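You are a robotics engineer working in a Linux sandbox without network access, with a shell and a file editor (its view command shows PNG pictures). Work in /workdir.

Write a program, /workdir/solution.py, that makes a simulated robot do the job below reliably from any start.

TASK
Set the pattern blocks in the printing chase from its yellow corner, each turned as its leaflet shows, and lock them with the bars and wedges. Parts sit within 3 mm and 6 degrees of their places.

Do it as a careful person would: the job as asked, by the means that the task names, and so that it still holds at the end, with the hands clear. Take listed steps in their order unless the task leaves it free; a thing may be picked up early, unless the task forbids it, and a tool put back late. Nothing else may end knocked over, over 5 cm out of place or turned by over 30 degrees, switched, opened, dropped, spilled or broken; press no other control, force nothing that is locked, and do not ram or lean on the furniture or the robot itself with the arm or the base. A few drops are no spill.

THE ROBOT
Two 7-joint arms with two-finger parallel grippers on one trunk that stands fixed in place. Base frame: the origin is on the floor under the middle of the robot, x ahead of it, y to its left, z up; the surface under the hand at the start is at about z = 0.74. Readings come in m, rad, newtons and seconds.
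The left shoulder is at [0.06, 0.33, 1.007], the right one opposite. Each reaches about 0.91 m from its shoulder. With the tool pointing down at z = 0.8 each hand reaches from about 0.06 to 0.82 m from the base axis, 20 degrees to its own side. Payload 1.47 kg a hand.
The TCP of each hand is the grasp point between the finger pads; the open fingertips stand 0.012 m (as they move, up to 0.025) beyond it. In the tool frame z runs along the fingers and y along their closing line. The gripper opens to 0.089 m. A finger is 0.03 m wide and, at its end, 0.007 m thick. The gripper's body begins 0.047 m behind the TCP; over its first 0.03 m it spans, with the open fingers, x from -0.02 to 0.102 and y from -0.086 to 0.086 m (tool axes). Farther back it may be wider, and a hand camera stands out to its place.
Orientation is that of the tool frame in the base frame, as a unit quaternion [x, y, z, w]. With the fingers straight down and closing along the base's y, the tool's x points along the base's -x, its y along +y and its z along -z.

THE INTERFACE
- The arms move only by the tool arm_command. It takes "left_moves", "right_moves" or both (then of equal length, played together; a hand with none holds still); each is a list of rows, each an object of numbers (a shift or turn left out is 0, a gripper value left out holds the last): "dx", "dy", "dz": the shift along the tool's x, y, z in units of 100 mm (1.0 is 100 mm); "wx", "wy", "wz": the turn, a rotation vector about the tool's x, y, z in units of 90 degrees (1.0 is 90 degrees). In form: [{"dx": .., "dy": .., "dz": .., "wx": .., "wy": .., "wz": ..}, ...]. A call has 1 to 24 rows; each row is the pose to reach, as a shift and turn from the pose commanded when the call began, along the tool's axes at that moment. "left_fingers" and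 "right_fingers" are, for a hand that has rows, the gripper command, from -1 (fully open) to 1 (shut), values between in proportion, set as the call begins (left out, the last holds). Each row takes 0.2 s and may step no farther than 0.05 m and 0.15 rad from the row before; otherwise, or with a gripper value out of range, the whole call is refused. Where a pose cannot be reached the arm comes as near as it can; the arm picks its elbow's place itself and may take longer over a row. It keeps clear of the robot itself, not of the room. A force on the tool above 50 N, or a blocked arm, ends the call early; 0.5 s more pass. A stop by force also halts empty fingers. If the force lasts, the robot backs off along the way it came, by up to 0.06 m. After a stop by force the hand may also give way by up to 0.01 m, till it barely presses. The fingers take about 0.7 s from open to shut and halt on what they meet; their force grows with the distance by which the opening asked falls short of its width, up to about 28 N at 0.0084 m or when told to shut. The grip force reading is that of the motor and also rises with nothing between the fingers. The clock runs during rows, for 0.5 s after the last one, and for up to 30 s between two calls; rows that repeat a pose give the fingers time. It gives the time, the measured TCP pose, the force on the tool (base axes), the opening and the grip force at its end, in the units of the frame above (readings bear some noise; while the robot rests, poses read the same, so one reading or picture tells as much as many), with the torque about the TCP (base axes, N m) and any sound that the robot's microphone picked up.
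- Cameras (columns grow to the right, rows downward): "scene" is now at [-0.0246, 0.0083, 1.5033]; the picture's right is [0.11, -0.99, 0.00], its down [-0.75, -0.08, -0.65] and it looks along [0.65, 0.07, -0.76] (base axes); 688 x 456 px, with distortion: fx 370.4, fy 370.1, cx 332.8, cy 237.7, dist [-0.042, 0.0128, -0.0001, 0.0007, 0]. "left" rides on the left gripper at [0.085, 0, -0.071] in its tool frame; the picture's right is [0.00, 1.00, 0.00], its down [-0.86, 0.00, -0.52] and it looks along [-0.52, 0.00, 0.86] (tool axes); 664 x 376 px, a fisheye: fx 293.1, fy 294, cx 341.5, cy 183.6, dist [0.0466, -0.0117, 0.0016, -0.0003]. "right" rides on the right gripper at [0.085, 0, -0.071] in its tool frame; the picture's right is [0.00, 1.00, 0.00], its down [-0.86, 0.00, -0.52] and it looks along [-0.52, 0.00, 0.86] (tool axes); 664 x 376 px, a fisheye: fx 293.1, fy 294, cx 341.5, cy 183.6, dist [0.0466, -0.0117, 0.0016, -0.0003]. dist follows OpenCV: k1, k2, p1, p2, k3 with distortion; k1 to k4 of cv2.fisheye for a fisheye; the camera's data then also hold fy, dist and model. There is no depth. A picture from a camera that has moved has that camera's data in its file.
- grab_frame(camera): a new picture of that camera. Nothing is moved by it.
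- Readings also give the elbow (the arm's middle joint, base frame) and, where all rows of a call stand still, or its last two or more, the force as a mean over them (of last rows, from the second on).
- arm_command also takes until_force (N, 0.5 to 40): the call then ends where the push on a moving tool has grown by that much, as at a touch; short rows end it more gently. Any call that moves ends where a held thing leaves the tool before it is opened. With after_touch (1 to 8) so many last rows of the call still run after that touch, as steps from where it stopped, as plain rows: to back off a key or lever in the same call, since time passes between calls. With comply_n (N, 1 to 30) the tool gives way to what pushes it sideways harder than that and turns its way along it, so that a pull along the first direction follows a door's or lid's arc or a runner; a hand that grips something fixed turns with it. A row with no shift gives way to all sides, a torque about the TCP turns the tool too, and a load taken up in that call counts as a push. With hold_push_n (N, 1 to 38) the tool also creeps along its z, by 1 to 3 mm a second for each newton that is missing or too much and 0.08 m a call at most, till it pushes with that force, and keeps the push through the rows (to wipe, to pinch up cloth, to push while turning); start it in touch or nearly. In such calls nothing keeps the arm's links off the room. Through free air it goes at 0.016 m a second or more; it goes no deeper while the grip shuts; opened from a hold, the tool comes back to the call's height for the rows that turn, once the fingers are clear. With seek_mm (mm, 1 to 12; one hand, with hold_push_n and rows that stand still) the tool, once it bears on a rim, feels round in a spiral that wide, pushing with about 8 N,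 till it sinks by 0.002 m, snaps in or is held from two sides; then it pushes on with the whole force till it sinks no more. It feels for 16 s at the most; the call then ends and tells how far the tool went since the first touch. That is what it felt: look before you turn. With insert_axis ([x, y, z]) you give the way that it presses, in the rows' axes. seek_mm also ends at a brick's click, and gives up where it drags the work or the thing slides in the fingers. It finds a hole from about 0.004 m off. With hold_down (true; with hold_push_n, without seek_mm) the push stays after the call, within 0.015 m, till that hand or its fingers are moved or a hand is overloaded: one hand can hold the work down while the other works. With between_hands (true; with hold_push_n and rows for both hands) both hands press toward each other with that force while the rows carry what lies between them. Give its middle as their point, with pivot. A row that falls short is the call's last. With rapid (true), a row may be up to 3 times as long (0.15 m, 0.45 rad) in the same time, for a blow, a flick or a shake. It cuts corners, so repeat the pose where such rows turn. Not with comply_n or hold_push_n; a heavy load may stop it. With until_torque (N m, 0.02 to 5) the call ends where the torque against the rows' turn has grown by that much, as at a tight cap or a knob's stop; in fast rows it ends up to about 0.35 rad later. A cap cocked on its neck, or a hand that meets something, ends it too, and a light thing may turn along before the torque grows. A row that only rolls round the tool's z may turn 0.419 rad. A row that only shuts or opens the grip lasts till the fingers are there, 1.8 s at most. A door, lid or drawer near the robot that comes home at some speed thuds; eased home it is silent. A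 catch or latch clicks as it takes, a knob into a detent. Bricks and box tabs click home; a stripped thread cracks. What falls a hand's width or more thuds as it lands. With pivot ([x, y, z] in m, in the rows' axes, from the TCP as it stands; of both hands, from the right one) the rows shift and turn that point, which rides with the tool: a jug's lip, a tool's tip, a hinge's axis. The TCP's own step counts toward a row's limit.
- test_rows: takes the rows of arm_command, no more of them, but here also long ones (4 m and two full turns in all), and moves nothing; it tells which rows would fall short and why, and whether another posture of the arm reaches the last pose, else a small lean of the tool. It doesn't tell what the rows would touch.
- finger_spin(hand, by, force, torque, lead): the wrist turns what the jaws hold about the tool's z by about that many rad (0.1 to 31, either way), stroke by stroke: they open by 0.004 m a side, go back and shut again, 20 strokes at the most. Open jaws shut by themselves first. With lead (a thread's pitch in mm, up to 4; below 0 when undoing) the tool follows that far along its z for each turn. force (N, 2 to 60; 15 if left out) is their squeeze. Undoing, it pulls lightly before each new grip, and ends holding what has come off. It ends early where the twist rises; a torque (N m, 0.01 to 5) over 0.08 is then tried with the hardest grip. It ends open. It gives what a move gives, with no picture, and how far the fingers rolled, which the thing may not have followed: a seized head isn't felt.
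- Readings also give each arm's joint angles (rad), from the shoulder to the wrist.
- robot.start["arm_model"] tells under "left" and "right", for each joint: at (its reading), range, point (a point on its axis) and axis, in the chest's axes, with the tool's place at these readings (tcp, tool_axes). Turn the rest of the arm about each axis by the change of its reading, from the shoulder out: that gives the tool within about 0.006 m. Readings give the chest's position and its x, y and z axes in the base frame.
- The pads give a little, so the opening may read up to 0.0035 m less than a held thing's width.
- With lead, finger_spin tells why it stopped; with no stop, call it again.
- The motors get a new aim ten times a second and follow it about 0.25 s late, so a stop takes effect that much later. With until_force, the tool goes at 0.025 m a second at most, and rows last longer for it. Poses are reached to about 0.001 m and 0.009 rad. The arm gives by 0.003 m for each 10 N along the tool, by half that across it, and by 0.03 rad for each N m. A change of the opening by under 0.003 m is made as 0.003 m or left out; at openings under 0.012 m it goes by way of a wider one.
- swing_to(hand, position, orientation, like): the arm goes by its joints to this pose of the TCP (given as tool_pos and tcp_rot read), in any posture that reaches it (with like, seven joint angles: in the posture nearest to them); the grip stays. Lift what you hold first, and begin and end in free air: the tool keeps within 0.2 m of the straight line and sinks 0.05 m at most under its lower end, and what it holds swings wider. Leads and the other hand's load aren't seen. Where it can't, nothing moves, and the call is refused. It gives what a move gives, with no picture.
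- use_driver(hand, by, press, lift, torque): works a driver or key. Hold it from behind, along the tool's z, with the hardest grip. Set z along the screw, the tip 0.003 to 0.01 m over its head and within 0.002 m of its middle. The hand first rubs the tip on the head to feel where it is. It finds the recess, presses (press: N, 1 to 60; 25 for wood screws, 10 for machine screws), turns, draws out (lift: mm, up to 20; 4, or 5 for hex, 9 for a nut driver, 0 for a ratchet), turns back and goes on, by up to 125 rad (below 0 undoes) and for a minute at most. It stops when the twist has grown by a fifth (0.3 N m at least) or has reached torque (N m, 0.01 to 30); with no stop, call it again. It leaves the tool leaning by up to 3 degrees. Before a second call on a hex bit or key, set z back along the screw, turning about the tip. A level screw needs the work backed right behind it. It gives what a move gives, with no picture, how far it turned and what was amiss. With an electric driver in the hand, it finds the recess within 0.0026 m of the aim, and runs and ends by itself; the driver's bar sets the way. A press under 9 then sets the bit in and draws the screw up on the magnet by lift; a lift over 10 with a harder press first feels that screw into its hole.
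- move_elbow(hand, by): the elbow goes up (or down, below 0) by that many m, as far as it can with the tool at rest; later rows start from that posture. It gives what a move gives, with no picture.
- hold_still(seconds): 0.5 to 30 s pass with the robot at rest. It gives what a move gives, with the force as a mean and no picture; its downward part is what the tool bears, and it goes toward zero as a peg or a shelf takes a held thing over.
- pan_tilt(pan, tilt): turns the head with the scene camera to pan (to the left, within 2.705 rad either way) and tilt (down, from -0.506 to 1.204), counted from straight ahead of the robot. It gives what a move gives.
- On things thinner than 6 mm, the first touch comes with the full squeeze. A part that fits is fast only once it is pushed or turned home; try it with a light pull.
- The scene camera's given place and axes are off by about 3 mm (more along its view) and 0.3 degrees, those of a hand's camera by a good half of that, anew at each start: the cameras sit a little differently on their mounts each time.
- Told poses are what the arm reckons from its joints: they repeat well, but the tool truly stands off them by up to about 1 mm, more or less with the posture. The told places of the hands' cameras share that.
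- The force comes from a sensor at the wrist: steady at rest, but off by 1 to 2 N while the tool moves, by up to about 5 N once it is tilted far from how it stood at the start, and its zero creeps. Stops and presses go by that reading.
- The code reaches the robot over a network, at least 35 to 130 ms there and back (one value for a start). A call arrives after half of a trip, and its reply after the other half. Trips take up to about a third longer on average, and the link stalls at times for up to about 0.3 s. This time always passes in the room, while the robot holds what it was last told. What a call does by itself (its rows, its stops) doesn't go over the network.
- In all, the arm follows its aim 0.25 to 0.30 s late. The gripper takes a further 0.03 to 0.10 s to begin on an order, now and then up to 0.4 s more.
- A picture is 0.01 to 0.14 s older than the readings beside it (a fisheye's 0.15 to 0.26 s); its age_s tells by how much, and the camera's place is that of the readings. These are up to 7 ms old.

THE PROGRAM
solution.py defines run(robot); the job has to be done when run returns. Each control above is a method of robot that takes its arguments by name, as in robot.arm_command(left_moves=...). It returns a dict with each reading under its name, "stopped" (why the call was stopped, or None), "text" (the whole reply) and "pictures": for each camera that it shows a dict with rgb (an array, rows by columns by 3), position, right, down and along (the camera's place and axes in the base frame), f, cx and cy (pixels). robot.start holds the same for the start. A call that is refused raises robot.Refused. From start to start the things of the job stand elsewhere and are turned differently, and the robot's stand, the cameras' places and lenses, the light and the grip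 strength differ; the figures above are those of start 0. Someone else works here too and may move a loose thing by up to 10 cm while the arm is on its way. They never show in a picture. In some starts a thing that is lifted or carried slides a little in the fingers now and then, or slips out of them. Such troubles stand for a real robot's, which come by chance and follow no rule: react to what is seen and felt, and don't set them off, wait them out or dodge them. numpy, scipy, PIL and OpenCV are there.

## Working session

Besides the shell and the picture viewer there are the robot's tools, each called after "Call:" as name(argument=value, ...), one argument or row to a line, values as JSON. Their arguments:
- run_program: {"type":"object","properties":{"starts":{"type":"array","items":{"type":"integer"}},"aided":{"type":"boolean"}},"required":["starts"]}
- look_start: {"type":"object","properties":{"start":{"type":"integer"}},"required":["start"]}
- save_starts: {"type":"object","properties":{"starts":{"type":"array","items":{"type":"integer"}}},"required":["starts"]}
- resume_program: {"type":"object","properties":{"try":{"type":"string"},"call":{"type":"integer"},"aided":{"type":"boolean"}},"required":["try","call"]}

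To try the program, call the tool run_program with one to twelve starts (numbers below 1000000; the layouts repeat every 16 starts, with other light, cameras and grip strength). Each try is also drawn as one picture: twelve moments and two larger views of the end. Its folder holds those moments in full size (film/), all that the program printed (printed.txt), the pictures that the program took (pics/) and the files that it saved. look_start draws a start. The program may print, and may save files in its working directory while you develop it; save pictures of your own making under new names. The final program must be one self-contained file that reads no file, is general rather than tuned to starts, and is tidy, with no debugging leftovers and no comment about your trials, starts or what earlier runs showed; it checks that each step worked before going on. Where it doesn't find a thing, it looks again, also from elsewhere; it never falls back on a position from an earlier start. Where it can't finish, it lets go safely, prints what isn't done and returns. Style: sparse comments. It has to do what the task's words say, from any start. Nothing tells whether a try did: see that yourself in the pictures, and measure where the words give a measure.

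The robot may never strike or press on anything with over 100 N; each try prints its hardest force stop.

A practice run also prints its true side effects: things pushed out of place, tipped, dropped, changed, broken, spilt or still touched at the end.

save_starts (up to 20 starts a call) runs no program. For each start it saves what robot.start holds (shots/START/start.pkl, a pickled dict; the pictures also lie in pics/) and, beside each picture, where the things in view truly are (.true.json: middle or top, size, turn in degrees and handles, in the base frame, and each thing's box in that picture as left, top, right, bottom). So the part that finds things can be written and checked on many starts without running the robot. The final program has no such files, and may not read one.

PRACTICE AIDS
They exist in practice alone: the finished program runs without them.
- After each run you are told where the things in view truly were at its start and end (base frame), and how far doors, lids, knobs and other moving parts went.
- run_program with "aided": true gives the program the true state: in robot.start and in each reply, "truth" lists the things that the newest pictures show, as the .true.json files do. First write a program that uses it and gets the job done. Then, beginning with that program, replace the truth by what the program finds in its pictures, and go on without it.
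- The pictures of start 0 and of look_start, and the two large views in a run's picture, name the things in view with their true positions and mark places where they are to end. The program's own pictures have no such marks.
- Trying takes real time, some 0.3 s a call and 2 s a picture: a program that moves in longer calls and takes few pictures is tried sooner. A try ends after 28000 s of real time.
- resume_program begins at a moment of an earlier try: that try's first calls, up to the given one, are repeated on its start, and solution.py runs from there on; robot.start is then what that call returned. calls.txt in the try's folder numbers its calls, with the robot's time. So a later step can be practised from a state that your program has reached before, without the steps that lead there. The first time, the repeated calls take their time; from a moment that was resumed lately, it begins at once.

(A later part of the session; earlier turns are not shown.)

```bash
cd /workdir && cat src/g_plan.py
```

```text
TOUCH = 3 * MM
TILTS = np.array([20, 30, 10, 0, 38]) * DEG
ALONG_ROW, DOWN_COLUMN = np.array([1.0, 0, 0]), np.array([0, -1.0, 0])

Grip = namedtuple("Grip", "pose width merit")
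Step = namedtuple("Step", "pose guard leeway")
Plan = namedtuple("Plan", "score hand part grip place slot")


@functools.cache
def grips(kind):
    """Ways to hold a part by its top, as poses of the tool in the part's frame."""
    depths = {"bar": (5.5, 4), "wedge": (7.5, 5.5)}.get(kind, (11, 8))
    found, width = [], SIZE[kind][1]
    for yaw, tilt, depth in itertools.product(np.arange(0, 360, 90 if kind in BLOCKS else 180) * DEG, TILTS, depths):
        turn, forward = tool_turn(yaw, tilt), spin(yaw * UP)[:, 0]
        points = finger_points(width) @ turn.T
        rise = body_height(kind) - depth * MM - points[:, 2].min()
        low = points[points[:, 2] + rise < SIZE[kind][2]] @ forward
        for bias in (0, -2.5, 2.5) if kind in BLOCKS else (0,):
            pose = Pose(rise * UP + forward * (bias * MM - (low.min() + low.max()) / 2), turn)
            ideal = 20 * DEG if kind in BLOCKS else 10 * DEG
            found.append(Grip(pose, width, -1.5 * abs(tilt - ideal) - 0.5 * (depth != depths[0]) - 0.02 * abs(bias)))
    return found


def odd_grips(part):
    """Ways to hold a part that lies anyhow: for each turn of the tool, a list of grips."""
    body, solid = np.array([*part.size[:2], body_height(part.kind)]), Solid(part.kind)
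    middle = part.pose * Pose(UP * body[2] / 2)
    pad = np.array([(x, 0, -z) for x in np.arange(-13.5, 14, 3) for z in np.arange(1.5, 20, 3)]) * MM
    for axis, sign, tilt in itertools.product(range(3), (1, -1), np.arange(-30, 61, 15) * DEG):
        closing, width, found = sign * part.pose.R[:, axis], body[axis], []
        if width > 0.05 or abs(closing[2]) > 0.75:
            continue
        frame = np.stack([unit(np.cross(closing, UP)), closing, approach(closing)], 1)
        turn = frame @ tool_turn(0, tilt)
        for ahead, over in itertools.product(np.linspace(-0.22, 0.22, 5) * body[0], np.arange(-3, 14, 4) * MM):
            tip = Pose(middle.p + frame @ [ahead, 0, over], turn)
            touch = middle.inverse()(tip(pad + [0, width / 2 - MM, 0]))
            bite = (touch @ solid.normals.T < solid.depths).all(1).sum()
            if bite >= 8:
                tool = tip * Pose(-UP * fingertip(width))
                merit = min(bite, 28) / 14 - abs(ahead) / body[0] - 2 * abs(closing[2]) - 0.5 * abs(tilt - 15 * DEG)
                found.append(Grip(part.pose.inverse() * tool, width, merit))
        yield found


def approach(closing):
    """The most nearly upright way along which fingers that close this way can come and go."""
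    return unit(UP - closing * closing[2])


def resting_turns(kind):
    """How a part may be laid on the table. A bar let go near its balance tips onto its foot."""
    return FACES_UP[:3] + [spin([side * 33 * DEG, 0, 0]) for side in (1, -1)] if kind == "bar" else FACES_UP


def closing_axis(place, grip):
    """The chase's axis along which the fingers close, and the other one; both lead away from the yellow corner."""
    return (ALONG_ROW, DOWN_COLUMN) if abs((place * grip).R[0, 1]) > 0.7 else (DOWN_COLUMN, ALONG_ROW)


def block_route(slot, grip):
    """Down a finger's room away from the next block, then sideways up to the other neighbour."""
    side, edge = closing_axis(slot.pose, grip)
    beside_block = slot.across if side is ALONG_ROW else slot.down
    start = slot.pose.shifted(side * (17 * MM if beside_block else 3 * MM) + edge * 3 * MM + 0.7 * MM * UP)
    if slot.across == slot.down == 3:
        over = (CHASE_TOP - CHASE_FLOOR + MM) * UP
        touch = start.shifted(over - 4.2 * MM * edge)
        return [Step(start.shifted(over), 4, 2 * MM), Step(touch, 2.5, 4 * MM), Step(touch.shifted(-over), 5, 6 * MM)]
    touch = start.shifted(-4.2 * MM * edge)
    steps = [Step(start, 4, 6 * MM), Step(touch, 2.5, 5 * MM)]
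    return steps + [Step(touch.shifted(-4.2 * MM * side), 2.5, 5 * MM)] * (not beside_block)


def outward(slot):
    """The way from the blocks to a bar's or wedge's place."""
    return ALONG_ROW if slot.pose.p[0] > 0 else DOWN_COLUMN


def dip_route(slot, place, grip):
    """Sideways up to the neighbour, one end down into the recess, along to its end, then level."""
    length, width, _ = SIZE[slot.kind]
    sink, gap, floor, ease = np.array((6, 3.5, 27.5, 1.2) if slot.kind == "bar" else (3.5, 2.5, 23.5, 0.3)) * MM
    ahead, out, wall = place.R[:, 0] * np.sign(grip.R[0, 0]), outward(slot), CHASE_TOP - CHASE_FLOOR

    def lowest(pose, least):
        return pose.shifted(UP * max(least, place.p[2] + floor - (pose * grip)(finger_points(width))[:, 2].min()))

    tipped = place.turned(np.cross(UP, ahead) * np.arcsin((sink + 3 * MM) / length), place.p + ahead * length / 2)
    high, dipped = (lowest(tipped, z).shifted(-gap * ahead) for z in (wall + 2 * MM, wall - sink))
    side, end = (ease - TOUCH) * out, (gap + TOUCH) * ahead
    return [Step(high.shifted(3.5 * MM * out), 4, 1.5 * MM), Step(high.shifted(-TOUCH * out), 2.5, TOUCH + 3 * MM),
            Step(dipped.shifted(side), 5, 1.5 * MM), Step(dipped.shifted(side + end), 2.5, gap + TOUCH),
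            Step(lowest(place, MM).shifted(side + (TOUCH + 1.2 * MM) * ahead), 7, 3 * MM)]


class Planner:
    """Chooses hands, grips and paths. `snags` are tool poses at which something has gone wrong."""

    def __init__(self, bench, hands):
        self.bench, self.hands, self.snags = bench, hands, []

    def route(self, kind, place, slot, grip):
        """The steps that bring a part to a place: a slot's, in the chase's frame, or a free one on the table."""
        if slot is None:
            return [Step(place.shifted(-MM * UP), 3, 5 * MM)]
        steps = block_route(slot, grip) if kind in BLOCKS else dip_route(slot, place, grip)
        return [step._replace(pose=self.bench.chase * step.pose) for step in steps]

    def leaflet_room(self, tool, opening, held=None):
        points = [hand_points(opening), finger_points(opening)[::7]] + [held] * (held is not None)
        return clearance(tool(np.vstack(points)), [self.bench.leaflet])

    def body_room(self, tool, opening, boxes):
        """The room round the gripper's body where it leans far over."""
        points = tool(filled(hand_points(opening)))
        low = points[points[:, 2] < max(0.83, points[:, 2].min() + MM)]
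        return min(clearance(low, boxes), low[:, 2].min() - TABLE, self.leaflet_room(tool, opening))

    def ease(self, hand, tools):
        """Merit of a hand for these poses, or None where one is out of its reach."""
        slack = min(hand.slack(tool) for tool in tools)
        if slack < 0:
            return None
        snags = sum(hand is other and distance < 0.04 and angle < 14 * DEG
                    for other, snag in self.snags for distance, angle in [min(apart(snag, tool) for tool in tools)])
        return min(slack, 0.03) / 0.04 - snags

    def effort(self, hand, tool):
        return np.linalg.norm(tool.p - hand.aim.p) + 0.15 * abs(hand.swivel(hand.aim, tool))

    def pick_room(self, part, grip):
        """The best opening for a pick and the room that the fingers then have."""
        tool, boxes = part.pose * grip.pose, self.bench.rims() + self.bench.others(part)
        if self.leaflet_room(tool, OPEN) < 6 * MM:
            return -1.0, 0.0
        shut = clearance(tool(finger_points(grip.width)), boxes)
        return max((min(spare / 2 - 0.5 * MM, shut, clearance(tool(finger_points(grip.width + spare)), boxes)), grip.width + spare)
                   for spare in (9 * MM, 6.5 * MM, 4.5 * MM))

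    def place_room(self, kind, steps, slot, grip):
        """The room that the fingers have along a route, and the tool's poses."""
        width, tools = SIZE[kind][1], [step.pose * grip for step in steps]
        others = self.bench.others()
        if slot is not None and kind not in BLOCKS:
            others = [other for other in others if not self.bench.in_chase(other.pose.p)]
        boxes = others + (self.bench.rims() if kind in BLOCKS else [])
        room = min(clearance(tool(finger_points(opening)), boxes) for tool in tools for opening in (width, width + 5 * MM))
        if self.leaflet_room(tools[0], width + 5 * MM) < 6 * MM:
            room = -1.0
        return room, tools + [self.over(kind, steps[0].pose, grip)]

    def over(self, kind, pose, grip):
        """The tool's pose with a part raised from a pose to carrying height."""
        return (pose * grip).shifted(UP * (self.bench.carry - Box(kind, pose).bottom))

    def stops(self, plan):
        """The poses that the tool passes in a plan."""
        kind, grip = plan.part.kind, plan.grip.pose
        steps = self.route(kind, plan.place, plan.slot, grip)
        first, last = self.over(kind, plan.part.pose, grip), self.over(kind, steps[0].pose, grip)
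        return (self.path(plan.hand, plan.hand.aim, first) + [plan.part.pose * grip, first]
                + self.path(plan.hand, first, last) + [steps[-1].pose * grip])

    def placings(self, kind, places, slot, hands):
        """For each grip and hand the best place, as {(grip's index, hand): (merit, place)}."""
        best = {}
        for (index, grip), place in itertools.product(enumerate(grips(kind)), places):
            steps = self.route(kind, place, slot, grip.pose)
            if max(hand.slack(steps[0].pose * grip.pose) for hand in hands) < 0:
                continue
            room, tools = self.place_room(kind, steps, slot, grip.pose)
            for hand in hands if room > 0.3 * MM else ():
                ease = self.ease(hand, tools)
                if ease is not None:
                    merit = ease + min(room, 2.5 * MM) / (2.5 * MM) + grip.merit
                    best[index, hand] = max(best.get((index, hand), (-np.inf,)), (merit, place), key=lambda pair: pair[0])
        return best

    def transfer(self, parts, placings, slot=None):
        """The best plan that takes one of the parts to one of the placings, or None."""
        plans = []
        for part in parts:
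            rooms = {}
            for (index, hand), (merit, place) in placings.items():
                grip = grips(part.kind)[index]
                tool = part.pose * grip.pose
                above = self.over(part.kind, part.pose, grip.pose)
                ease = self.ease(hand, [tool, above])
                if ease is None:
                    continue
                if index not in rooms:
                    rooms[index] = self.pick_room(part, grip)[0]
                if rooms[index] > 0.5 * MM:
                    end = (place if slot is None else self.bench.chase * place) * grip.pose
                    effort = self.effort(hand, above) + 0.1 * abs(hand.swivel(tool, end))
                    plans.append(Plan(merit + ease + min(rooms[index], 3 * MM) / (2 * MM) - effort, hand, part, grip, place, slot))
        return max(plans, key=lambda plan: plan.score, default=None)

    def free_spot(self, kind, part=None):
        """The free place on the table that lies nearest to both shoulders' middle reach."""
        boxes, radius = self.bench.rims() + self.bench.others(part), SIZE[kind][0] / 2 + 0.012
        ring = radius * np.array([(np.cos(t), np.sin(t), 0) for t in np.arange(16) * np.pi / 8])
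        disc = np.vstack([ring, ring / 2, [(0, 0, 0)]]) + 8 * MM * UP
        spots = [np.array([x, y, TABLE]) for x in np.arange(0.35, 0.56, 0.02) for y in np.arange(-0.3, 0.31, 0.02)]
        for spot in sorted(spots, key=lambda spot: np.hypot(spot[0] - 0.45, 0.6 * spot[1])):
            if self.bench.on_table(spot, radius + 0.02) and clearance(spot + disc, boxes) >= 0.02:
                return spot
        raise Trouble("there is no free place on the table")

    def spots(self, kind, part=None):
        spot = self.free_spot(kind, part)
        return [Pose.flat(*spot, yaw) for yaw in np.arange(0, 360, 45) * DEG]

    def plan(self, slot, parts):
        """A plan to fill a slot with one of the parts, or one that sets it down for a better grip."""
        places = [slot.pose] + [slot.pose.turned(np.pi * UP)] * (slot.kind not in BLOCKS)
        placings = self.placings(slot.kind, places, slot, self.hands)
        if not placings:
            raise Trouble(f"no hand can reach the place of the {slot.name}")
        direct = self.transfer(parts, placings, slot)
        if direct is not None and direct.score > 1.5:
            return direct
        onward = [(self.transfer([Box(slot.kind, spot)], placings, slot), spot) for spot in self.spots(slot.kind)]
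        onward = sorted([(plan.score, spot) for plan, spot in onward if plan], key=lambda pair: -pair[0])
        good = [spot for score, spot in onward if score > onward[0][0] - 0.4]
        detour = self.transfer(parts, self.placings(slot.kind, good, None, self.hands)) if good else None
        if direct is not None and (detour is None or direct.score > min(detour.score, onward[0][0]) - 1.2):
            return direct
        return detour

    def clearing(self, parts):
        """A plan that moves one of these upright parts to a free place, or None."""
        plans = [self.transfer([part], self.placings(part.kind, self.spots(part.kind), None, self.hands)) for part in parts]
        return max(filter(None, plans), key=lambda plan: plan.score, default=None)

    def odd_room(self, part, grip):
        """The best opening for picking a fallen part, and the room that the fingers then have."""
        tool, boxes = part.pose * grip.pose, self.bench.floors() + self.bench.rims() + self.bench.others(part)
        lifts = np.outer([0, 0.012, 0.024], approach(tool.R[:, 1]))[:, None]
        rooms = []
        for spare in (14 * MM, 9 * MM, 6 * MM):
            points = (tool(finger_points(grip.width + spare)) + lifts).reshape(-1, 3)
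            rooms.append((min(spare / 2 - MM, clearance(points, boxes), points[:, 2].min() - part.bottom), grip.width + spare))
            if rooms[-1][0] == spare / 2 - MM:
                break
        return max(rooms)

    def righting(self, part):
        """A plan that lays a fallen part on a free place, turned as far toward upright as the wrist allows."""
        kind, boxes, spot, plans = part.kind, self.bench.rims() + self.bench.others(part), self.free_spot(part.kind, part), []
        for family in odd_grips(part):
            picks = []
            for grip in family:
                tool = part.pose * grip.pose
                if max(hand.slack(tool) for hand in self.hands) > 0:
                    room, opening = self.odd_room(part, grip)
                    if room > 0.5 * MM and self.body_room(tool, opening, boxes) > 6 * MM:
                        picks.append((grip.merit + min(room, 5 * MM) / (2 * MM), grip))
            for turn in resting_turns(kind):
                rest = resting(kind, turn)
                fit = [(merit, grip) for merit, grip in picks if (rest * grip.pose)(finger_points(grip.width + 8 * MM))[:, 2].min() > 3 * MM]
                if fit:
                    merit, grip = max(fit, key=lambda pick: pick[0])
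                    tool = rest * grip.pose
                    if tool.lean > 112 * DEG and tool.R[2, 0] > -0.6:
                        plans += self.layings(part, grip, rest, spot, merit + 6 * turn[2, 2] - 20 * Box(kind, rest).centre[2], boxes)
        return max(plans, key=lambda plan: plan.score, default=None)

    def layings(self, part, grip, rest, spot, merit, boxes):
        """Plans for laying a part on a spot, each with another turn about the upright."""
        start = part.pose * grip.pose
        for yaw in np.arange(0, 360, 45) * DEG:
            place = Pose.flat(*spot, yaw) * rest
            end = place * grip.pose
            tools = [start, end] + [self.over(part.kind, pose, grip.pose) for pose in (part.pose, place)]
            for hand in self.hands:
                ease = self.ease(hand, tools)
                if ease is not None and self.body_room(end, grip.width + 8 * MM, boxes) > 10 * MM:
                    facing = abs(place.R[:, 2] @ spin(hand.bearing(end) * UP)[:, 0])
                    strain = 0.3 * (abs(hand.twist(start)) + abs(hand.twist(end))) + self.effort(hand, start)
                    yield Plan(merit + ease + 0.7 * facing - strain, hand, part, grip, place, None)

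    def stance(self, place_tool, ideal_tilt, yaws):
        """The best hand and pose for work with shut fingers; `place_tool` gives poses and merits for a turn of the tool."""
        options = []
        for yaw, tilt in itertools.product(yaws, TILTS):
            for tools, merit in place_tool(tool_turn(yaw, tilt)):
                if self.leaflet_room(tools[0], 0) > 6 * MM:
                    for hand in self.hands:
                        ease = self.ease(hand, tools + [tools[0].shifted(0.04 * UP)])
                        if ease is not None:
                            options.append((merit + ease - abs(tilt - ideal_tilt) - 3 * self.effort(hand, tools[0]), hand, tools))
        if not options:
            raise Trouble("no hand can get at the part")
        return max(options, key=lambda option: option[0])[1:]

    def push(self, part, way, distance):
        """A hand with the first and last poses of its tool for pushing a block with the back of its shut fingers."""
        boxes, sideways = self.bench.rims() + self.bench.others(part), np.cross(UP, way)
        back = part.pose.p + way * (((part.points(2) - part.pose.p) @ way).min())

        def place_tool(turn):
            points = finger_points(0) @ turn.T
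            boss = np.abs(points @ way) > 8 * MM
            rise = part.size[2] + 1.5 * MM - points[boss, 2].min()
            low = points[points[:, 2] + rise < part.size[2]] @ sideways
            for bias in np.array([0, -3, 3]) * MM:
                start = Pose(back + rise * UP - 10 * MM * way + sideways * (bias - (low.min() + low.max()) / 2), turn)
                end = start.shifted(way * (distance + 5 * MM))
                room = min(clearance(tool(finger_points(0)), boxes) for tool in (start, end))
                if room > 0.3 * MM:
                    yield [start, end], min(room, 3 * MM) / (3 * MM) - 30 * abs(bias)

        return self.stance(place_tool, 20 * DEG, np.arctan2(way[1], way[0]) + np.array([90, -90]) * DEG)

    def press(self, top, yaw):
        """A hand and the pose in which its shut fingers touch a point from above."""
        def place_tool(turn):
            points = finger_points(0) @ turn.T
            yield [Pose(top - points[points[:, 2] < points[:, 2].min() + 0.2 * MM].mean(0), turn)], 0.0

        hand, (tool,) = self.stance(place_tool, 0.0, yaw + np.array([0, np.pi]))
        return hand, tool

    def vantage(self, hand, point, height):
        """A pose from which a hand's camera looks down on a point, or as near to it as the hand can get."""
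        tool = Pose((point[0] - 0.04, point[1], height), tool_turn(0, 0.5))
        inward = unit(([0.35, 0.2 * hand.sign, height] - tool.p) + 1e-6)
        for _ in range(60):
            if hand.slack(tool) > 0.015 and self.leaflet_room(tool, OPEN) > 0.019:
                break
            tool = tool.shifted(0.01 * inward)
        return tool

    def path(self, hand, start, goal):
        """Waypoints to a goal that keep within reach and away from the leaflet."""
        def worst(tools):
            return min(min(self.leaflet_room(tool, OPEN, hand.extent()) - 6 * MM, hand.slack(tool)) for tool in tools)

        options, bound = [], min(0, worst([start, goal])) - MM
        for pull in (0, 0.03, 0.07, 0.12, 0.2):
            vias = [tool.shifted(pull * unit((hand.shoulder - tool.p) * [1, 0.5, 0])) for tool in (start, goal)] * (pull > 0)
            stops = [start] + vias + [goal]
            room = worst([tool for a, b in zip(stops, stops[1:]) for tool in hand.between(a, b, np.linspace(0, 1, 9))])
            if room >= bound:
                return stops[1:]
            options.append((room, stops[1:]))
        return max(options, key=lambda option: option[0])[1]
```

```bash
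cd /workdir && cat src/h_job.py
```

```text
SIDES = np.array([(-0.06, 0, 0), (0, 0.06, 0), (0.06, 0, 0), (0, -0.06, 0)])
PATIENCE = 14


def raised(tool, points, height):
    """The tool's pose shifted so that the lowest of its points stands at a height."""
    return tool.shifted(UP * (height - tool(points)[:, 2].min()))


class Job:
    """The work itself. `leads` are places at which things may lie otherwise than is thought."""

    def __init__(self, robot):
        self.robot, self.slots = robot, forme()
        self.hands = [Hand(robot, side) for side in ("left", "right")]
        self.bench = self.planner = None
        self.active, self.leads = self.hands[0], []

    # Getting about

    def rise(self, hand):
        """Go straight up till the fingers and their load are over everything."""
        clear = raised(hand.aim, hand.extent(), self.bench.carry)
        if clear.p[2] > hand.aim.p[2] + 0.008:
            hand.move(clear)

    def park(self, hand):
        """Go to the waiting place, and back into the usual posture if the arm has strayed from it."""
        if apart(hand.aim, hand.home)[0] > 0.01:
            self.rise(hand)
            with contextlib.suppress(OutOfReach):
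                hand.move(*self.planner.path(hand, hand.aim, hand.home), opening=None if hand.held else OPEN)
            if hand.aim.p[2] < 0.9:
                hand.move(hand.aim.shifted(0.06 * (UP + unit(hand.shoulder - hand.aim.p))))
            if apart(hand.aim, hand.home)[0] > 0.01 or np.abs(hand.joints - hand.posture).max() > 0.25:
                hand.unfold()

    def engage(self, hand):
        """Take the other hand out of this one's way."""
        self.park(self.hands[hand is self.hands[0]])
        self.active = hand

    def travel(self, hand, *goals, opening=None, rest=0):
        self.engage(hand)
        self.rise(hand)
        hand.move(*self.planner.path(hand, hand.aim, goals[0]), *goals[1:], opening=opening, rest=rest)

    # Looking

    def look_down(self, point, height, hand=None):
        hand = hand or self.hands[int(point[1] < 0)]
        with contextlib.suppress(OutOfReach):
            self.travel(hand, self.planner.vantage(hand, point, height), opening=OPEN, rest=2)
        return hand.look()

    def read_scene(self):
        """The table as the head's camera shows it, from the first direction in which all is found."""
        for pan, tilt in ((0, 0.85), (0.2, 0.7), (-0.2, 1.0), (0, 0.6)):
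            self.robot.pan_tilt(pan=pan, tilt=tilt)
            self.robot.hold_still(seconds=0.5)
            picture = self.robot.grab_frame(camera="scene")["pictures"]["scene"]
            try:
                return Bench(View(picture, colour_cast(picture)))
            except Trouble as trouble:
                last = trouble
        raise last

    def measure_chase(self):
        """Better a rough place of the chase with a hand's camera."""
        for hand in sorted(self.hands, key=lambda hand: -hand.sign * self.bench.chase.p[1]):
            if self.bench.sight_chase(self.look_down(self.bench.chase.p + [-0.03, 0.02, 0], 0.93, hand), spread=0.02):
                return
        raise Trouble("the chase cannot be made out")

    def find_chase_again(self):
        for hand in self.hands:
            self.park(hand)
        self.bench.move_chase(self.read_scene().chase)
        self.measure_chase()

    def survey(self):
        for hand in self.hands:
            hand.unfold()
        bench = self.bench = self.read_scene()
        self.planner = Planner(bench, self.hands)
        rough = bench.chase
        self.measure_chase()
        bench.shift_surroundings((bench.chase.p - rough.p) * [1, 1, 0])
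        for tray in sorted(bench.trays, key=lambda tray: -tray.p[1] * rough.p[1]):
            for ahead, out in ((-0.07, 0.03), (0.05, 0), (0.04, 0.1)):
                view = self.look_down(tray.p + [ahead, out * np.sign(tray.p[1]), 0], 0.93)
                bench.sight_trays(view)
                bench.sight_parts(view)

    def glance(self, place):
        self.bench.sight_parts(self.look_down(place, 0.93))

    def examine(self, place):
        """Look at a place from four sides and make out the parts there, however they lie."""
        bench, hand = self.bench, self.hands[int(place[1] < 0)]
        views = [self.look_down(place + side, 0.87, hand) for side in SIDES]
        if bench.in_chase(place) and not any([bench.sight_chase(view) for view in views]):
            self.find_chase_again()
        earlier = list(bench.parts)
        bench.fallen = [part for part in bench.fallen if level_distance(part.centre, place) > 0.1]
        for view in views:
            bench.sight_parts(view)
        search = Search(views, place, bench, earlier)
        for part in bench.loose(bench.seated):
            moved = not any(old.kind == part.kind and apart(part.pose, old.pose)[0] < 3 * MM for old in earlier)
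            if level_distance(part.centre, place) < (0.15 if moved else 0.03):
                bench.parts.remove(part)
                found, score = search.find(part.kind, part.centre, 0.025)
                if score > 1 and not bench.upright(found):
                    bench.fallen.append(found)
                elif score > 1 or bench.borne_out(part, views):
                    bench.parts.append(part)
        while bench.missing():
            found, score = max((search.find(kind, place, 0.13) for kind in bench.missing()), key=lambda pair: pair[1])
            if score < 1:
                break
            bench.fallen.append(found)

    def account(self, place):
        """Look about, nearest places first, till no part is missing."""
        spots = [np.array([x, y, TABLE]) for x in (0.41, 0.58, 0.75) for y in np.arange(-0.51, 0.52, 0.17)]
        spots = sorted([spot for spot in spots if self.bench.on_table(spot, -0.05)], key=lambda spot: level_distance(spot, place))
        for look, where in [(self.glance, place), *itertools.product((self.glance, self.examine), spots)]:
            if self.bench.missing() and not self.bench.fallen:
                look(where)

    def inspect(self, hand):
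        """Look at the chase from where a hand has worked."""
        self.travel(hand, raised(hand.aim, finger_points(0), CARRY + 0.03), opening=OPEN, rest=3)
        view = hand.look()
        self.bench.sight_chase(view)
        return self.bench.sight_parts(view)

    # Moving parts

    def reachable(self, make_plan, *arguments):
        """A plan that the arm itself reckons it can follow, or None."""
        for _ in range(8):
            plan = make_plan(*arguments)
            if plan is None:
                break
            self.engage(plan.hand)
            short = plan.hand.falls_short(self.planner.stops(plan))
            if short is None:
                break
            self.planner.snags.append((plan.hand, short))
        return plan

    def grasp(self, hand, part, grip, opening, tolerance):
        """Go down to a part from over it and shut the fingers on it."""
        tool = part.pose * grip.pose
        way = approach(tool.R[:, 1])
        lift = (part.points(2) @ way).max() + 10 * MM - (tool(finger_points(opening)) @ way).min()
        hand.move(tool.shifted(lift * way), opening=opening, rest=1)
        if hand.feel(tool, 4, fine=0) > 1.5 * MM + tolerance / 5:
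            self.planner.snags.append((hand, tool))
            raise Trouble(f"the fingers met something beside a {part.kind}")
        hand.set_fingers(0)
        if not -tolerance < hand.opening - grip.width < tolerance + 1.5 * MM:
            self.planner.snags.append((hand, tool))
            hand.set_fingers(max(opening, hand.opening + 5 * MM))
            raise Trouble(f"the fingers missed a {part.kind}")
        hand.held, hand.grip, hand.width = part.kind, grip.pose, hand.opening

    def take(self, plan):
        """Pick an upright part up, after a last look at it."""
        hand, grip, bench = plan.hand, plan.grip, self.bench
        self.travel(hand, self.planner.over(plan.part.kind, plan.part.pose, grip.pose), opening=OPEN, rest=2)
        part = same_part(plan.part, bench.sight_parts(hand.look()))
        room, opening = self.planner.pick_room(part, grip) if part else (0, 0)
        if room < 0.3 * MM:
            if plan.part in bench.parts:
                self.planner.snags.append((hand, hand.aim))
            raise Trouble(f"a {plan.part.kind} does not lie as it did")
        self.grasp(hand, part, grip, opening, 1.2 * MM)
        bench.parts.remove(part)

    def check_held(self, hand):
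        kind = hand.held
        if not hand.holds():
            raise Trouble(f"a {kind} slipped out of the fingers")

    def lay(self, hand, place, slot, extra_height):
        """Carry the held part over its place, see how it sits in the fingers, and feel it home."""
        kind, bench, planner = hand.held, self.bench, self.planner
        first = planner.route(kind, place, slot, hand.grip)[0].pose
        self.travel(hand, planner.over(kind, first, hand.grip).shifted(extra_height * UP), rest=2)
        self.check_held(hand)
        view = hand.look()
        grip = find_grip(view, kind, hand.grip)
        if grip is None and slot is not None:
            raise Trouble(f"the {kind} in the fingers cannot be made out")
        grip = hand.grip = grip or hand.grip
        if slot is not None and not bench.sight_chase(view, [Box(kind, view.tool * grip.inverse())]):
            raise Trouble("the chase cannot be made out")
        steps = planner.route(kind, place, slot, grip)
        if slot is not None and planner.place_room(kind, steps, slot, grip)[0] < -1.5 * MM:
            raise Trouble(f"the {kind} has slid too far in the fingers")
        hand.move(raised(steps[0].pose * grip, hand.extent(), SKIM))
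        offset = np.zeros(3)
        for step in steps:
            goal = (step.pose * grip).shifted(offset)
            short = hand.feel(goal, step.guard)
            self.check_held(hand)
            if short > step.leeway:
                raise Trouble(f"the {kind} met something on its way")
            offset += hand.aim.p - goal.p

    def put(self, hand, place, slot):
        """Lay the held part in a place, at the second try if need be, and let go of it."""
        try:
            self.lay(hand, place, slot, 0)
        except Trouble:
            self.check_held(hand)
            self.lay(hand, place, slot, 0.03)
        pose = hand.aim * hand.grip.inverse()
        self.bench.parts.append(Box(hand.held, Pose.flat(*pose.p[:2], self.bench.floor_under(pose.p), pose.yaw)))
        self.let_go(hand, 5 * MM)

    def let_go(self, hand, spare):
        hand.set_fingers(hand.width + spare)
        hand.held = None
        if abs(hand.aim.R[2, 1]) > 0.2:
            hand.feel(hand.aim.shifted(0.035 * approach(hand.aim.R[:, 1])), 8, fine=0)
        self.rise(hand)

    def lower(self, hand, tool):
        """Let the held part down by feel and leave it there."""
        self.travel(hand, raised(tool, hand.extent(), self.bench.carry))
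        self.check_held(hand)
        hand.move(raised(tool, hand.extent(), TABLE + 0.025))
        hand.feel(tool.shifted(-6 * MM * UP), 3, fine=10 * MM)
        self.let_go(hand, 8 * MM)

    def clear_away(self, parts):
        plan = self.reachable(self.planner.clearing, parts)
        if plan is None:
            raise Trouble("the fingers have no room for a grip")
        self.take(plan)
        self.put(plan.hand, plan.place, None)

    def make_room(self, parts):
        """Move away a loose part that stands close to one of these."""
        others = [other for other in self.bench.loose(self.bench.seated) if other not in parts]
        self.clear_away([other for other in others if any(part.distance(other.points()).min() < 0.02 for part in parts)])

    def stand_up(self, part):
        """One move that brings a fallen part nearer to standing upright on the free table."""
        plan = self.reachable(self.planner.righting, part)
        if plan is None:
            return self.make_room([part])
        hand, grip = plan.hand, plan.grip
        opening = self.planner.odd_room(part, grip)[1]
        self.travel(hand, self.planner.over(part.kind, part.pose, grip.pose), opening=opening)
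        self.grasp(hand, part, grip, opening, 11 * MM)
        self.leads += [part.centre] * bool(self.bench.missing())
        self.bench.fallen.remove(part)
        self.lower(hand, plan.place * grip.pose)
        self.leads.insert(0, Box(part.kind, plan.place).centre)
        self.park(hand)

    # Setting the forme

    def push(self, part, way, distance):
        """Slide a part along with the back of the shut fingers."""
        hand, (start, end) = self.planner.push(part, way, distance)
        points = finger_points(0)
        self.travel(hand, raised(start, points, self.bench.carry), raised(start, points, SKIM), opening=0, rest=1)
        if hand.feel(start, 4, fine=0) > 3 * MM:
            raise Trouble(f"the fingers met something behind a {part.kind}")
        short = hand.feel(end, 3)
        part.pose = part.pose.shifted(way * np.clip(distance + 2 * MM - short, 0, distance))
        hand.move(hand.aim.shifted(-4.5 * MM * way))
        self.rise(hand)
        return hand

    def press(self, top, yaw, force=0):
        """Press on a point with the shut fingers. Gives how far over that point they came to rest."""
        hand, tool = self.planner.press(top, yaw)
        points = finger_points(0)
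        self.travel(hand, raised(tool, points, self.bench.carry), raised(tool, points, SKIM + 4 * MM), opening=0, rest=1)
        hand.feel(tool.shifted(-4 * MM * UP), 4, fine=10 * MM)
        if force and hand.pose.p[2] - tool.p[2] < 9 * MM:
            hand.bear_down(force)
        height = hand.pose.p[2] - tool.p[2]
        self.rise(hand)
        return height

    def placed(self, slot):
        part = self.bench.occupant(slot)
        if part is None:
            raise Trouble(f"the {slot.name} is not in its place")
        return part

    def lag(self, slot):
        """The longer distance that a block has yet to go toward the yellow corner, with the chase's axis along which it lags."""
        shift = np.r_[self.bench.offset(slot, self.placed(slot))[0], 0]
        return max(((shift @ axis, axis) for axis in (ALONG_ROW, DOWN_COLUMN)), key=lambda lag: lag[0])

    def push_line(self, slot, distance, axis):
        """Push a block home, by way of the last one in its line."""
        line = [other for other in self.bench.seated + [slot] if np.linalg.norm(np.cross(other.pose.p - slot.pose.p, axis)) < MM]
        self.push(self.placed(max(line, key=lambda other: other.pose.p @ axis)), -self.bench.chase.R @ axis, distance)

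    def seat_block(self, slot):
        for attempt in range(4):
            distance, axis = self.lag(slot)
            if distance > (1.6 + 0.3 * attempt) * MM:
                self.push_line(slot, distance, axis)
            elif attempt:
                return
            self.inspect(self.active)
        raise Trouble(f"the {slot.name} does not close up")

    def seat_lock(self, slot):
        """See that a bar or wedge is down, close the bar up to the blocks, press the wedge home."""
        self.inspect(self.active)
        part, force = self.placed(slot), 30 if slot.kind == "wedge" else 0
        if self.press(part.top, part.pose.yaw, force) > 2 * MM:
            along = part.pose.R[:, 0]
            ends = [self.press(part.top + side * 0.3 * part.size[0] * along, part.pose.yaw) for side in (1, -1)]
            self.push(part, along * np.sign(ends[1] - ends[0]), 4 * MM)
            if self.press(part.top, part.pose.yaw, force) > 2 * MM:
                raise Trouble(f"the {slot.name} does not go down")
        if slot.kind == "bar":
            lag = self.bench.offset(slot, part)[0] @ outward(slot)[:2]
            self.push(part, -self.bench.chase.R @ outward(slot), max(lag, 0) + MM)
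        self.inspect(self.active)

    def fill(self, slot):
        """Bring a part to a place and seat it, or take a step toward that."""
        bench = self.bench
        if bench.occupant(slot) is None:
            parts = [part for part in bench.loose(bench.seated) if part.kind == slot.kind]
            if not parts:
                raise Trouble(f"no {slot.kind} is to be found")
            plan = self.reachable(self.planner.plan, slot, parts)
            if plan is None:
                return self.make_room(parts)
            self.take(plan)
            self.put(plan.hand, plan.place, plan.slot)
            if plan.slot is None:
                return
        elif not bench.in_chase(self.active.aim.p):
            self.look_down(bench.occupant(slot).centre, 0.87)
        (self.seat_block if slot.kind in BLOCKS else self.seat_lock)(slot)
        bench.seated.append(slot)

    def step(self):
        """Do the next thing: stand a fallen part up, clear the chase of a stray one, close up, or fill a place."""
        bench = self.bench
        bench.carry = CARRY + 0.035 * bool(bench.fallen or bench.missing())
        if bench.fallen:
            return self.stand_up(max(bench.fallen, key=lambda part: part.centre[2]))
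        if all(slot.kind in BLOCKS for slot in bench.seated):
            bench.seated = [slot for slot in bench.seated if bench.occupant(slot) and self.lag(slot)[0] < 3 * MM]
        slot = self.unfilled()[0]
        strays = [part for part in bench.loose(self.slots[:self.slots.index(slot) + 1] + bench.seated)
                  if any(bench.in_chase(point) for point in part.points())]
        if strays:
            return self.clear_away(strays)
        self.fill(slot)

    def unfilled(self):
        return [slot for slot in self.slots if slot not in self.bench.seated]

    def empty(self, hand):
        """Lay what a hand still holds on the free table."""
        turn = nearest_face(hand.aim * hand.grip.inverse())
        places = [spot * resting(hand.held, turn) for spot in self.planner.spots(hand.held)]
        place = max(places, key=lambda place: (self.planner.ease(hand, [place * hand.grip]) or -9) - 0.3 * abs(hand.twist(place * hand.grip)))
        self.leads.append(place.p)
        if turn is FACES_UP[0]:
            self.put(hand, place, None)
        else:
            self.lower(hand, place * hand.grip)

    def recover(self):
        """Empty the hand, and find out how things lie now."""
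        hand, self.bench.carry = self.active, CARRY + 0.035
        hand.play([hand.aim] * 2)
        if hand.holds():
            self.empty(hand)
        first = self.leads[0]
        while self.leads:
            place = self.leads[0]
            self.examine(place)
            self.leads = [lead for lead in self.leads if level_distance(lead, place) > 0.04]
        self.account(first)

    def faults(self):
        """Look the finished forme over. Gives the places whose parts are not seen within the limits."""
        bench, good = self.bench, set()
        for side in [np.zeros(3), *SIDES]:
            if len(good) < len(self.slots):
                view = self.look_down(bench.chase.p + side, 0.89, self.active)
                bench.sight_chase(view)
                sure = bench.sight_parts(view)
                for slot in self.slots:
                    if bench.occupant(slot) in sure:
                        shift, turn = bench.offset(slot, bench.occupant(slot))
                        good |= {slot} if np.linalg.norm(shift) < 3 * MM and abs(turn) < 6 * DEG else set()
        return [slot for slot in self.slots if slot not in good]

    def work(self):
        """Gives what is not done."""
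        self.survey()
        self.account(self.bench.trays[0].p)
        most, tries, troubles = 0, 0, []
        while self.unfilled():
            tries, most = (0, len(self.bench.seated)) if len(self.bench.seated) > most else (tries + 1, most)
            if tries > PATIENCE:
                return [f"the {slot.name} is not set" for slot in self.unfilled()] + troubles[-1:]
            try:
                if self.leads:
                    self.recover()
                self.step()
            except Trouble as trouble:
                troubles.append(str(trouble))
                self.leads.append(self.active.aim([0, 0, 0.02]))
                if isinstance(trouble, OutOfReach):
                    self.planner.snags.append((self.active, self.active.aim))
                    self.park(self.active)
        return [f"the {slot.name} is not seen to be in its place" for slot in self.faults()]

    def finish(self):
        """Leave nothing in the fingers and take the hands away."""
        for hand in sorted(self.hands, key=lambda hand: hand is not self.active) if self.planner else ():
            if hand.holds():
                self.empty(hand)
            self.park(hand)


def run(robot):
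    job = Job(robot)
    for stage in (job.work, job.finish):
        try:
            undone = stage()
        except Trouble as trouble:
            undone = [str(trouble)]
        for line in undone or ():
            print("Not done:", line)
```

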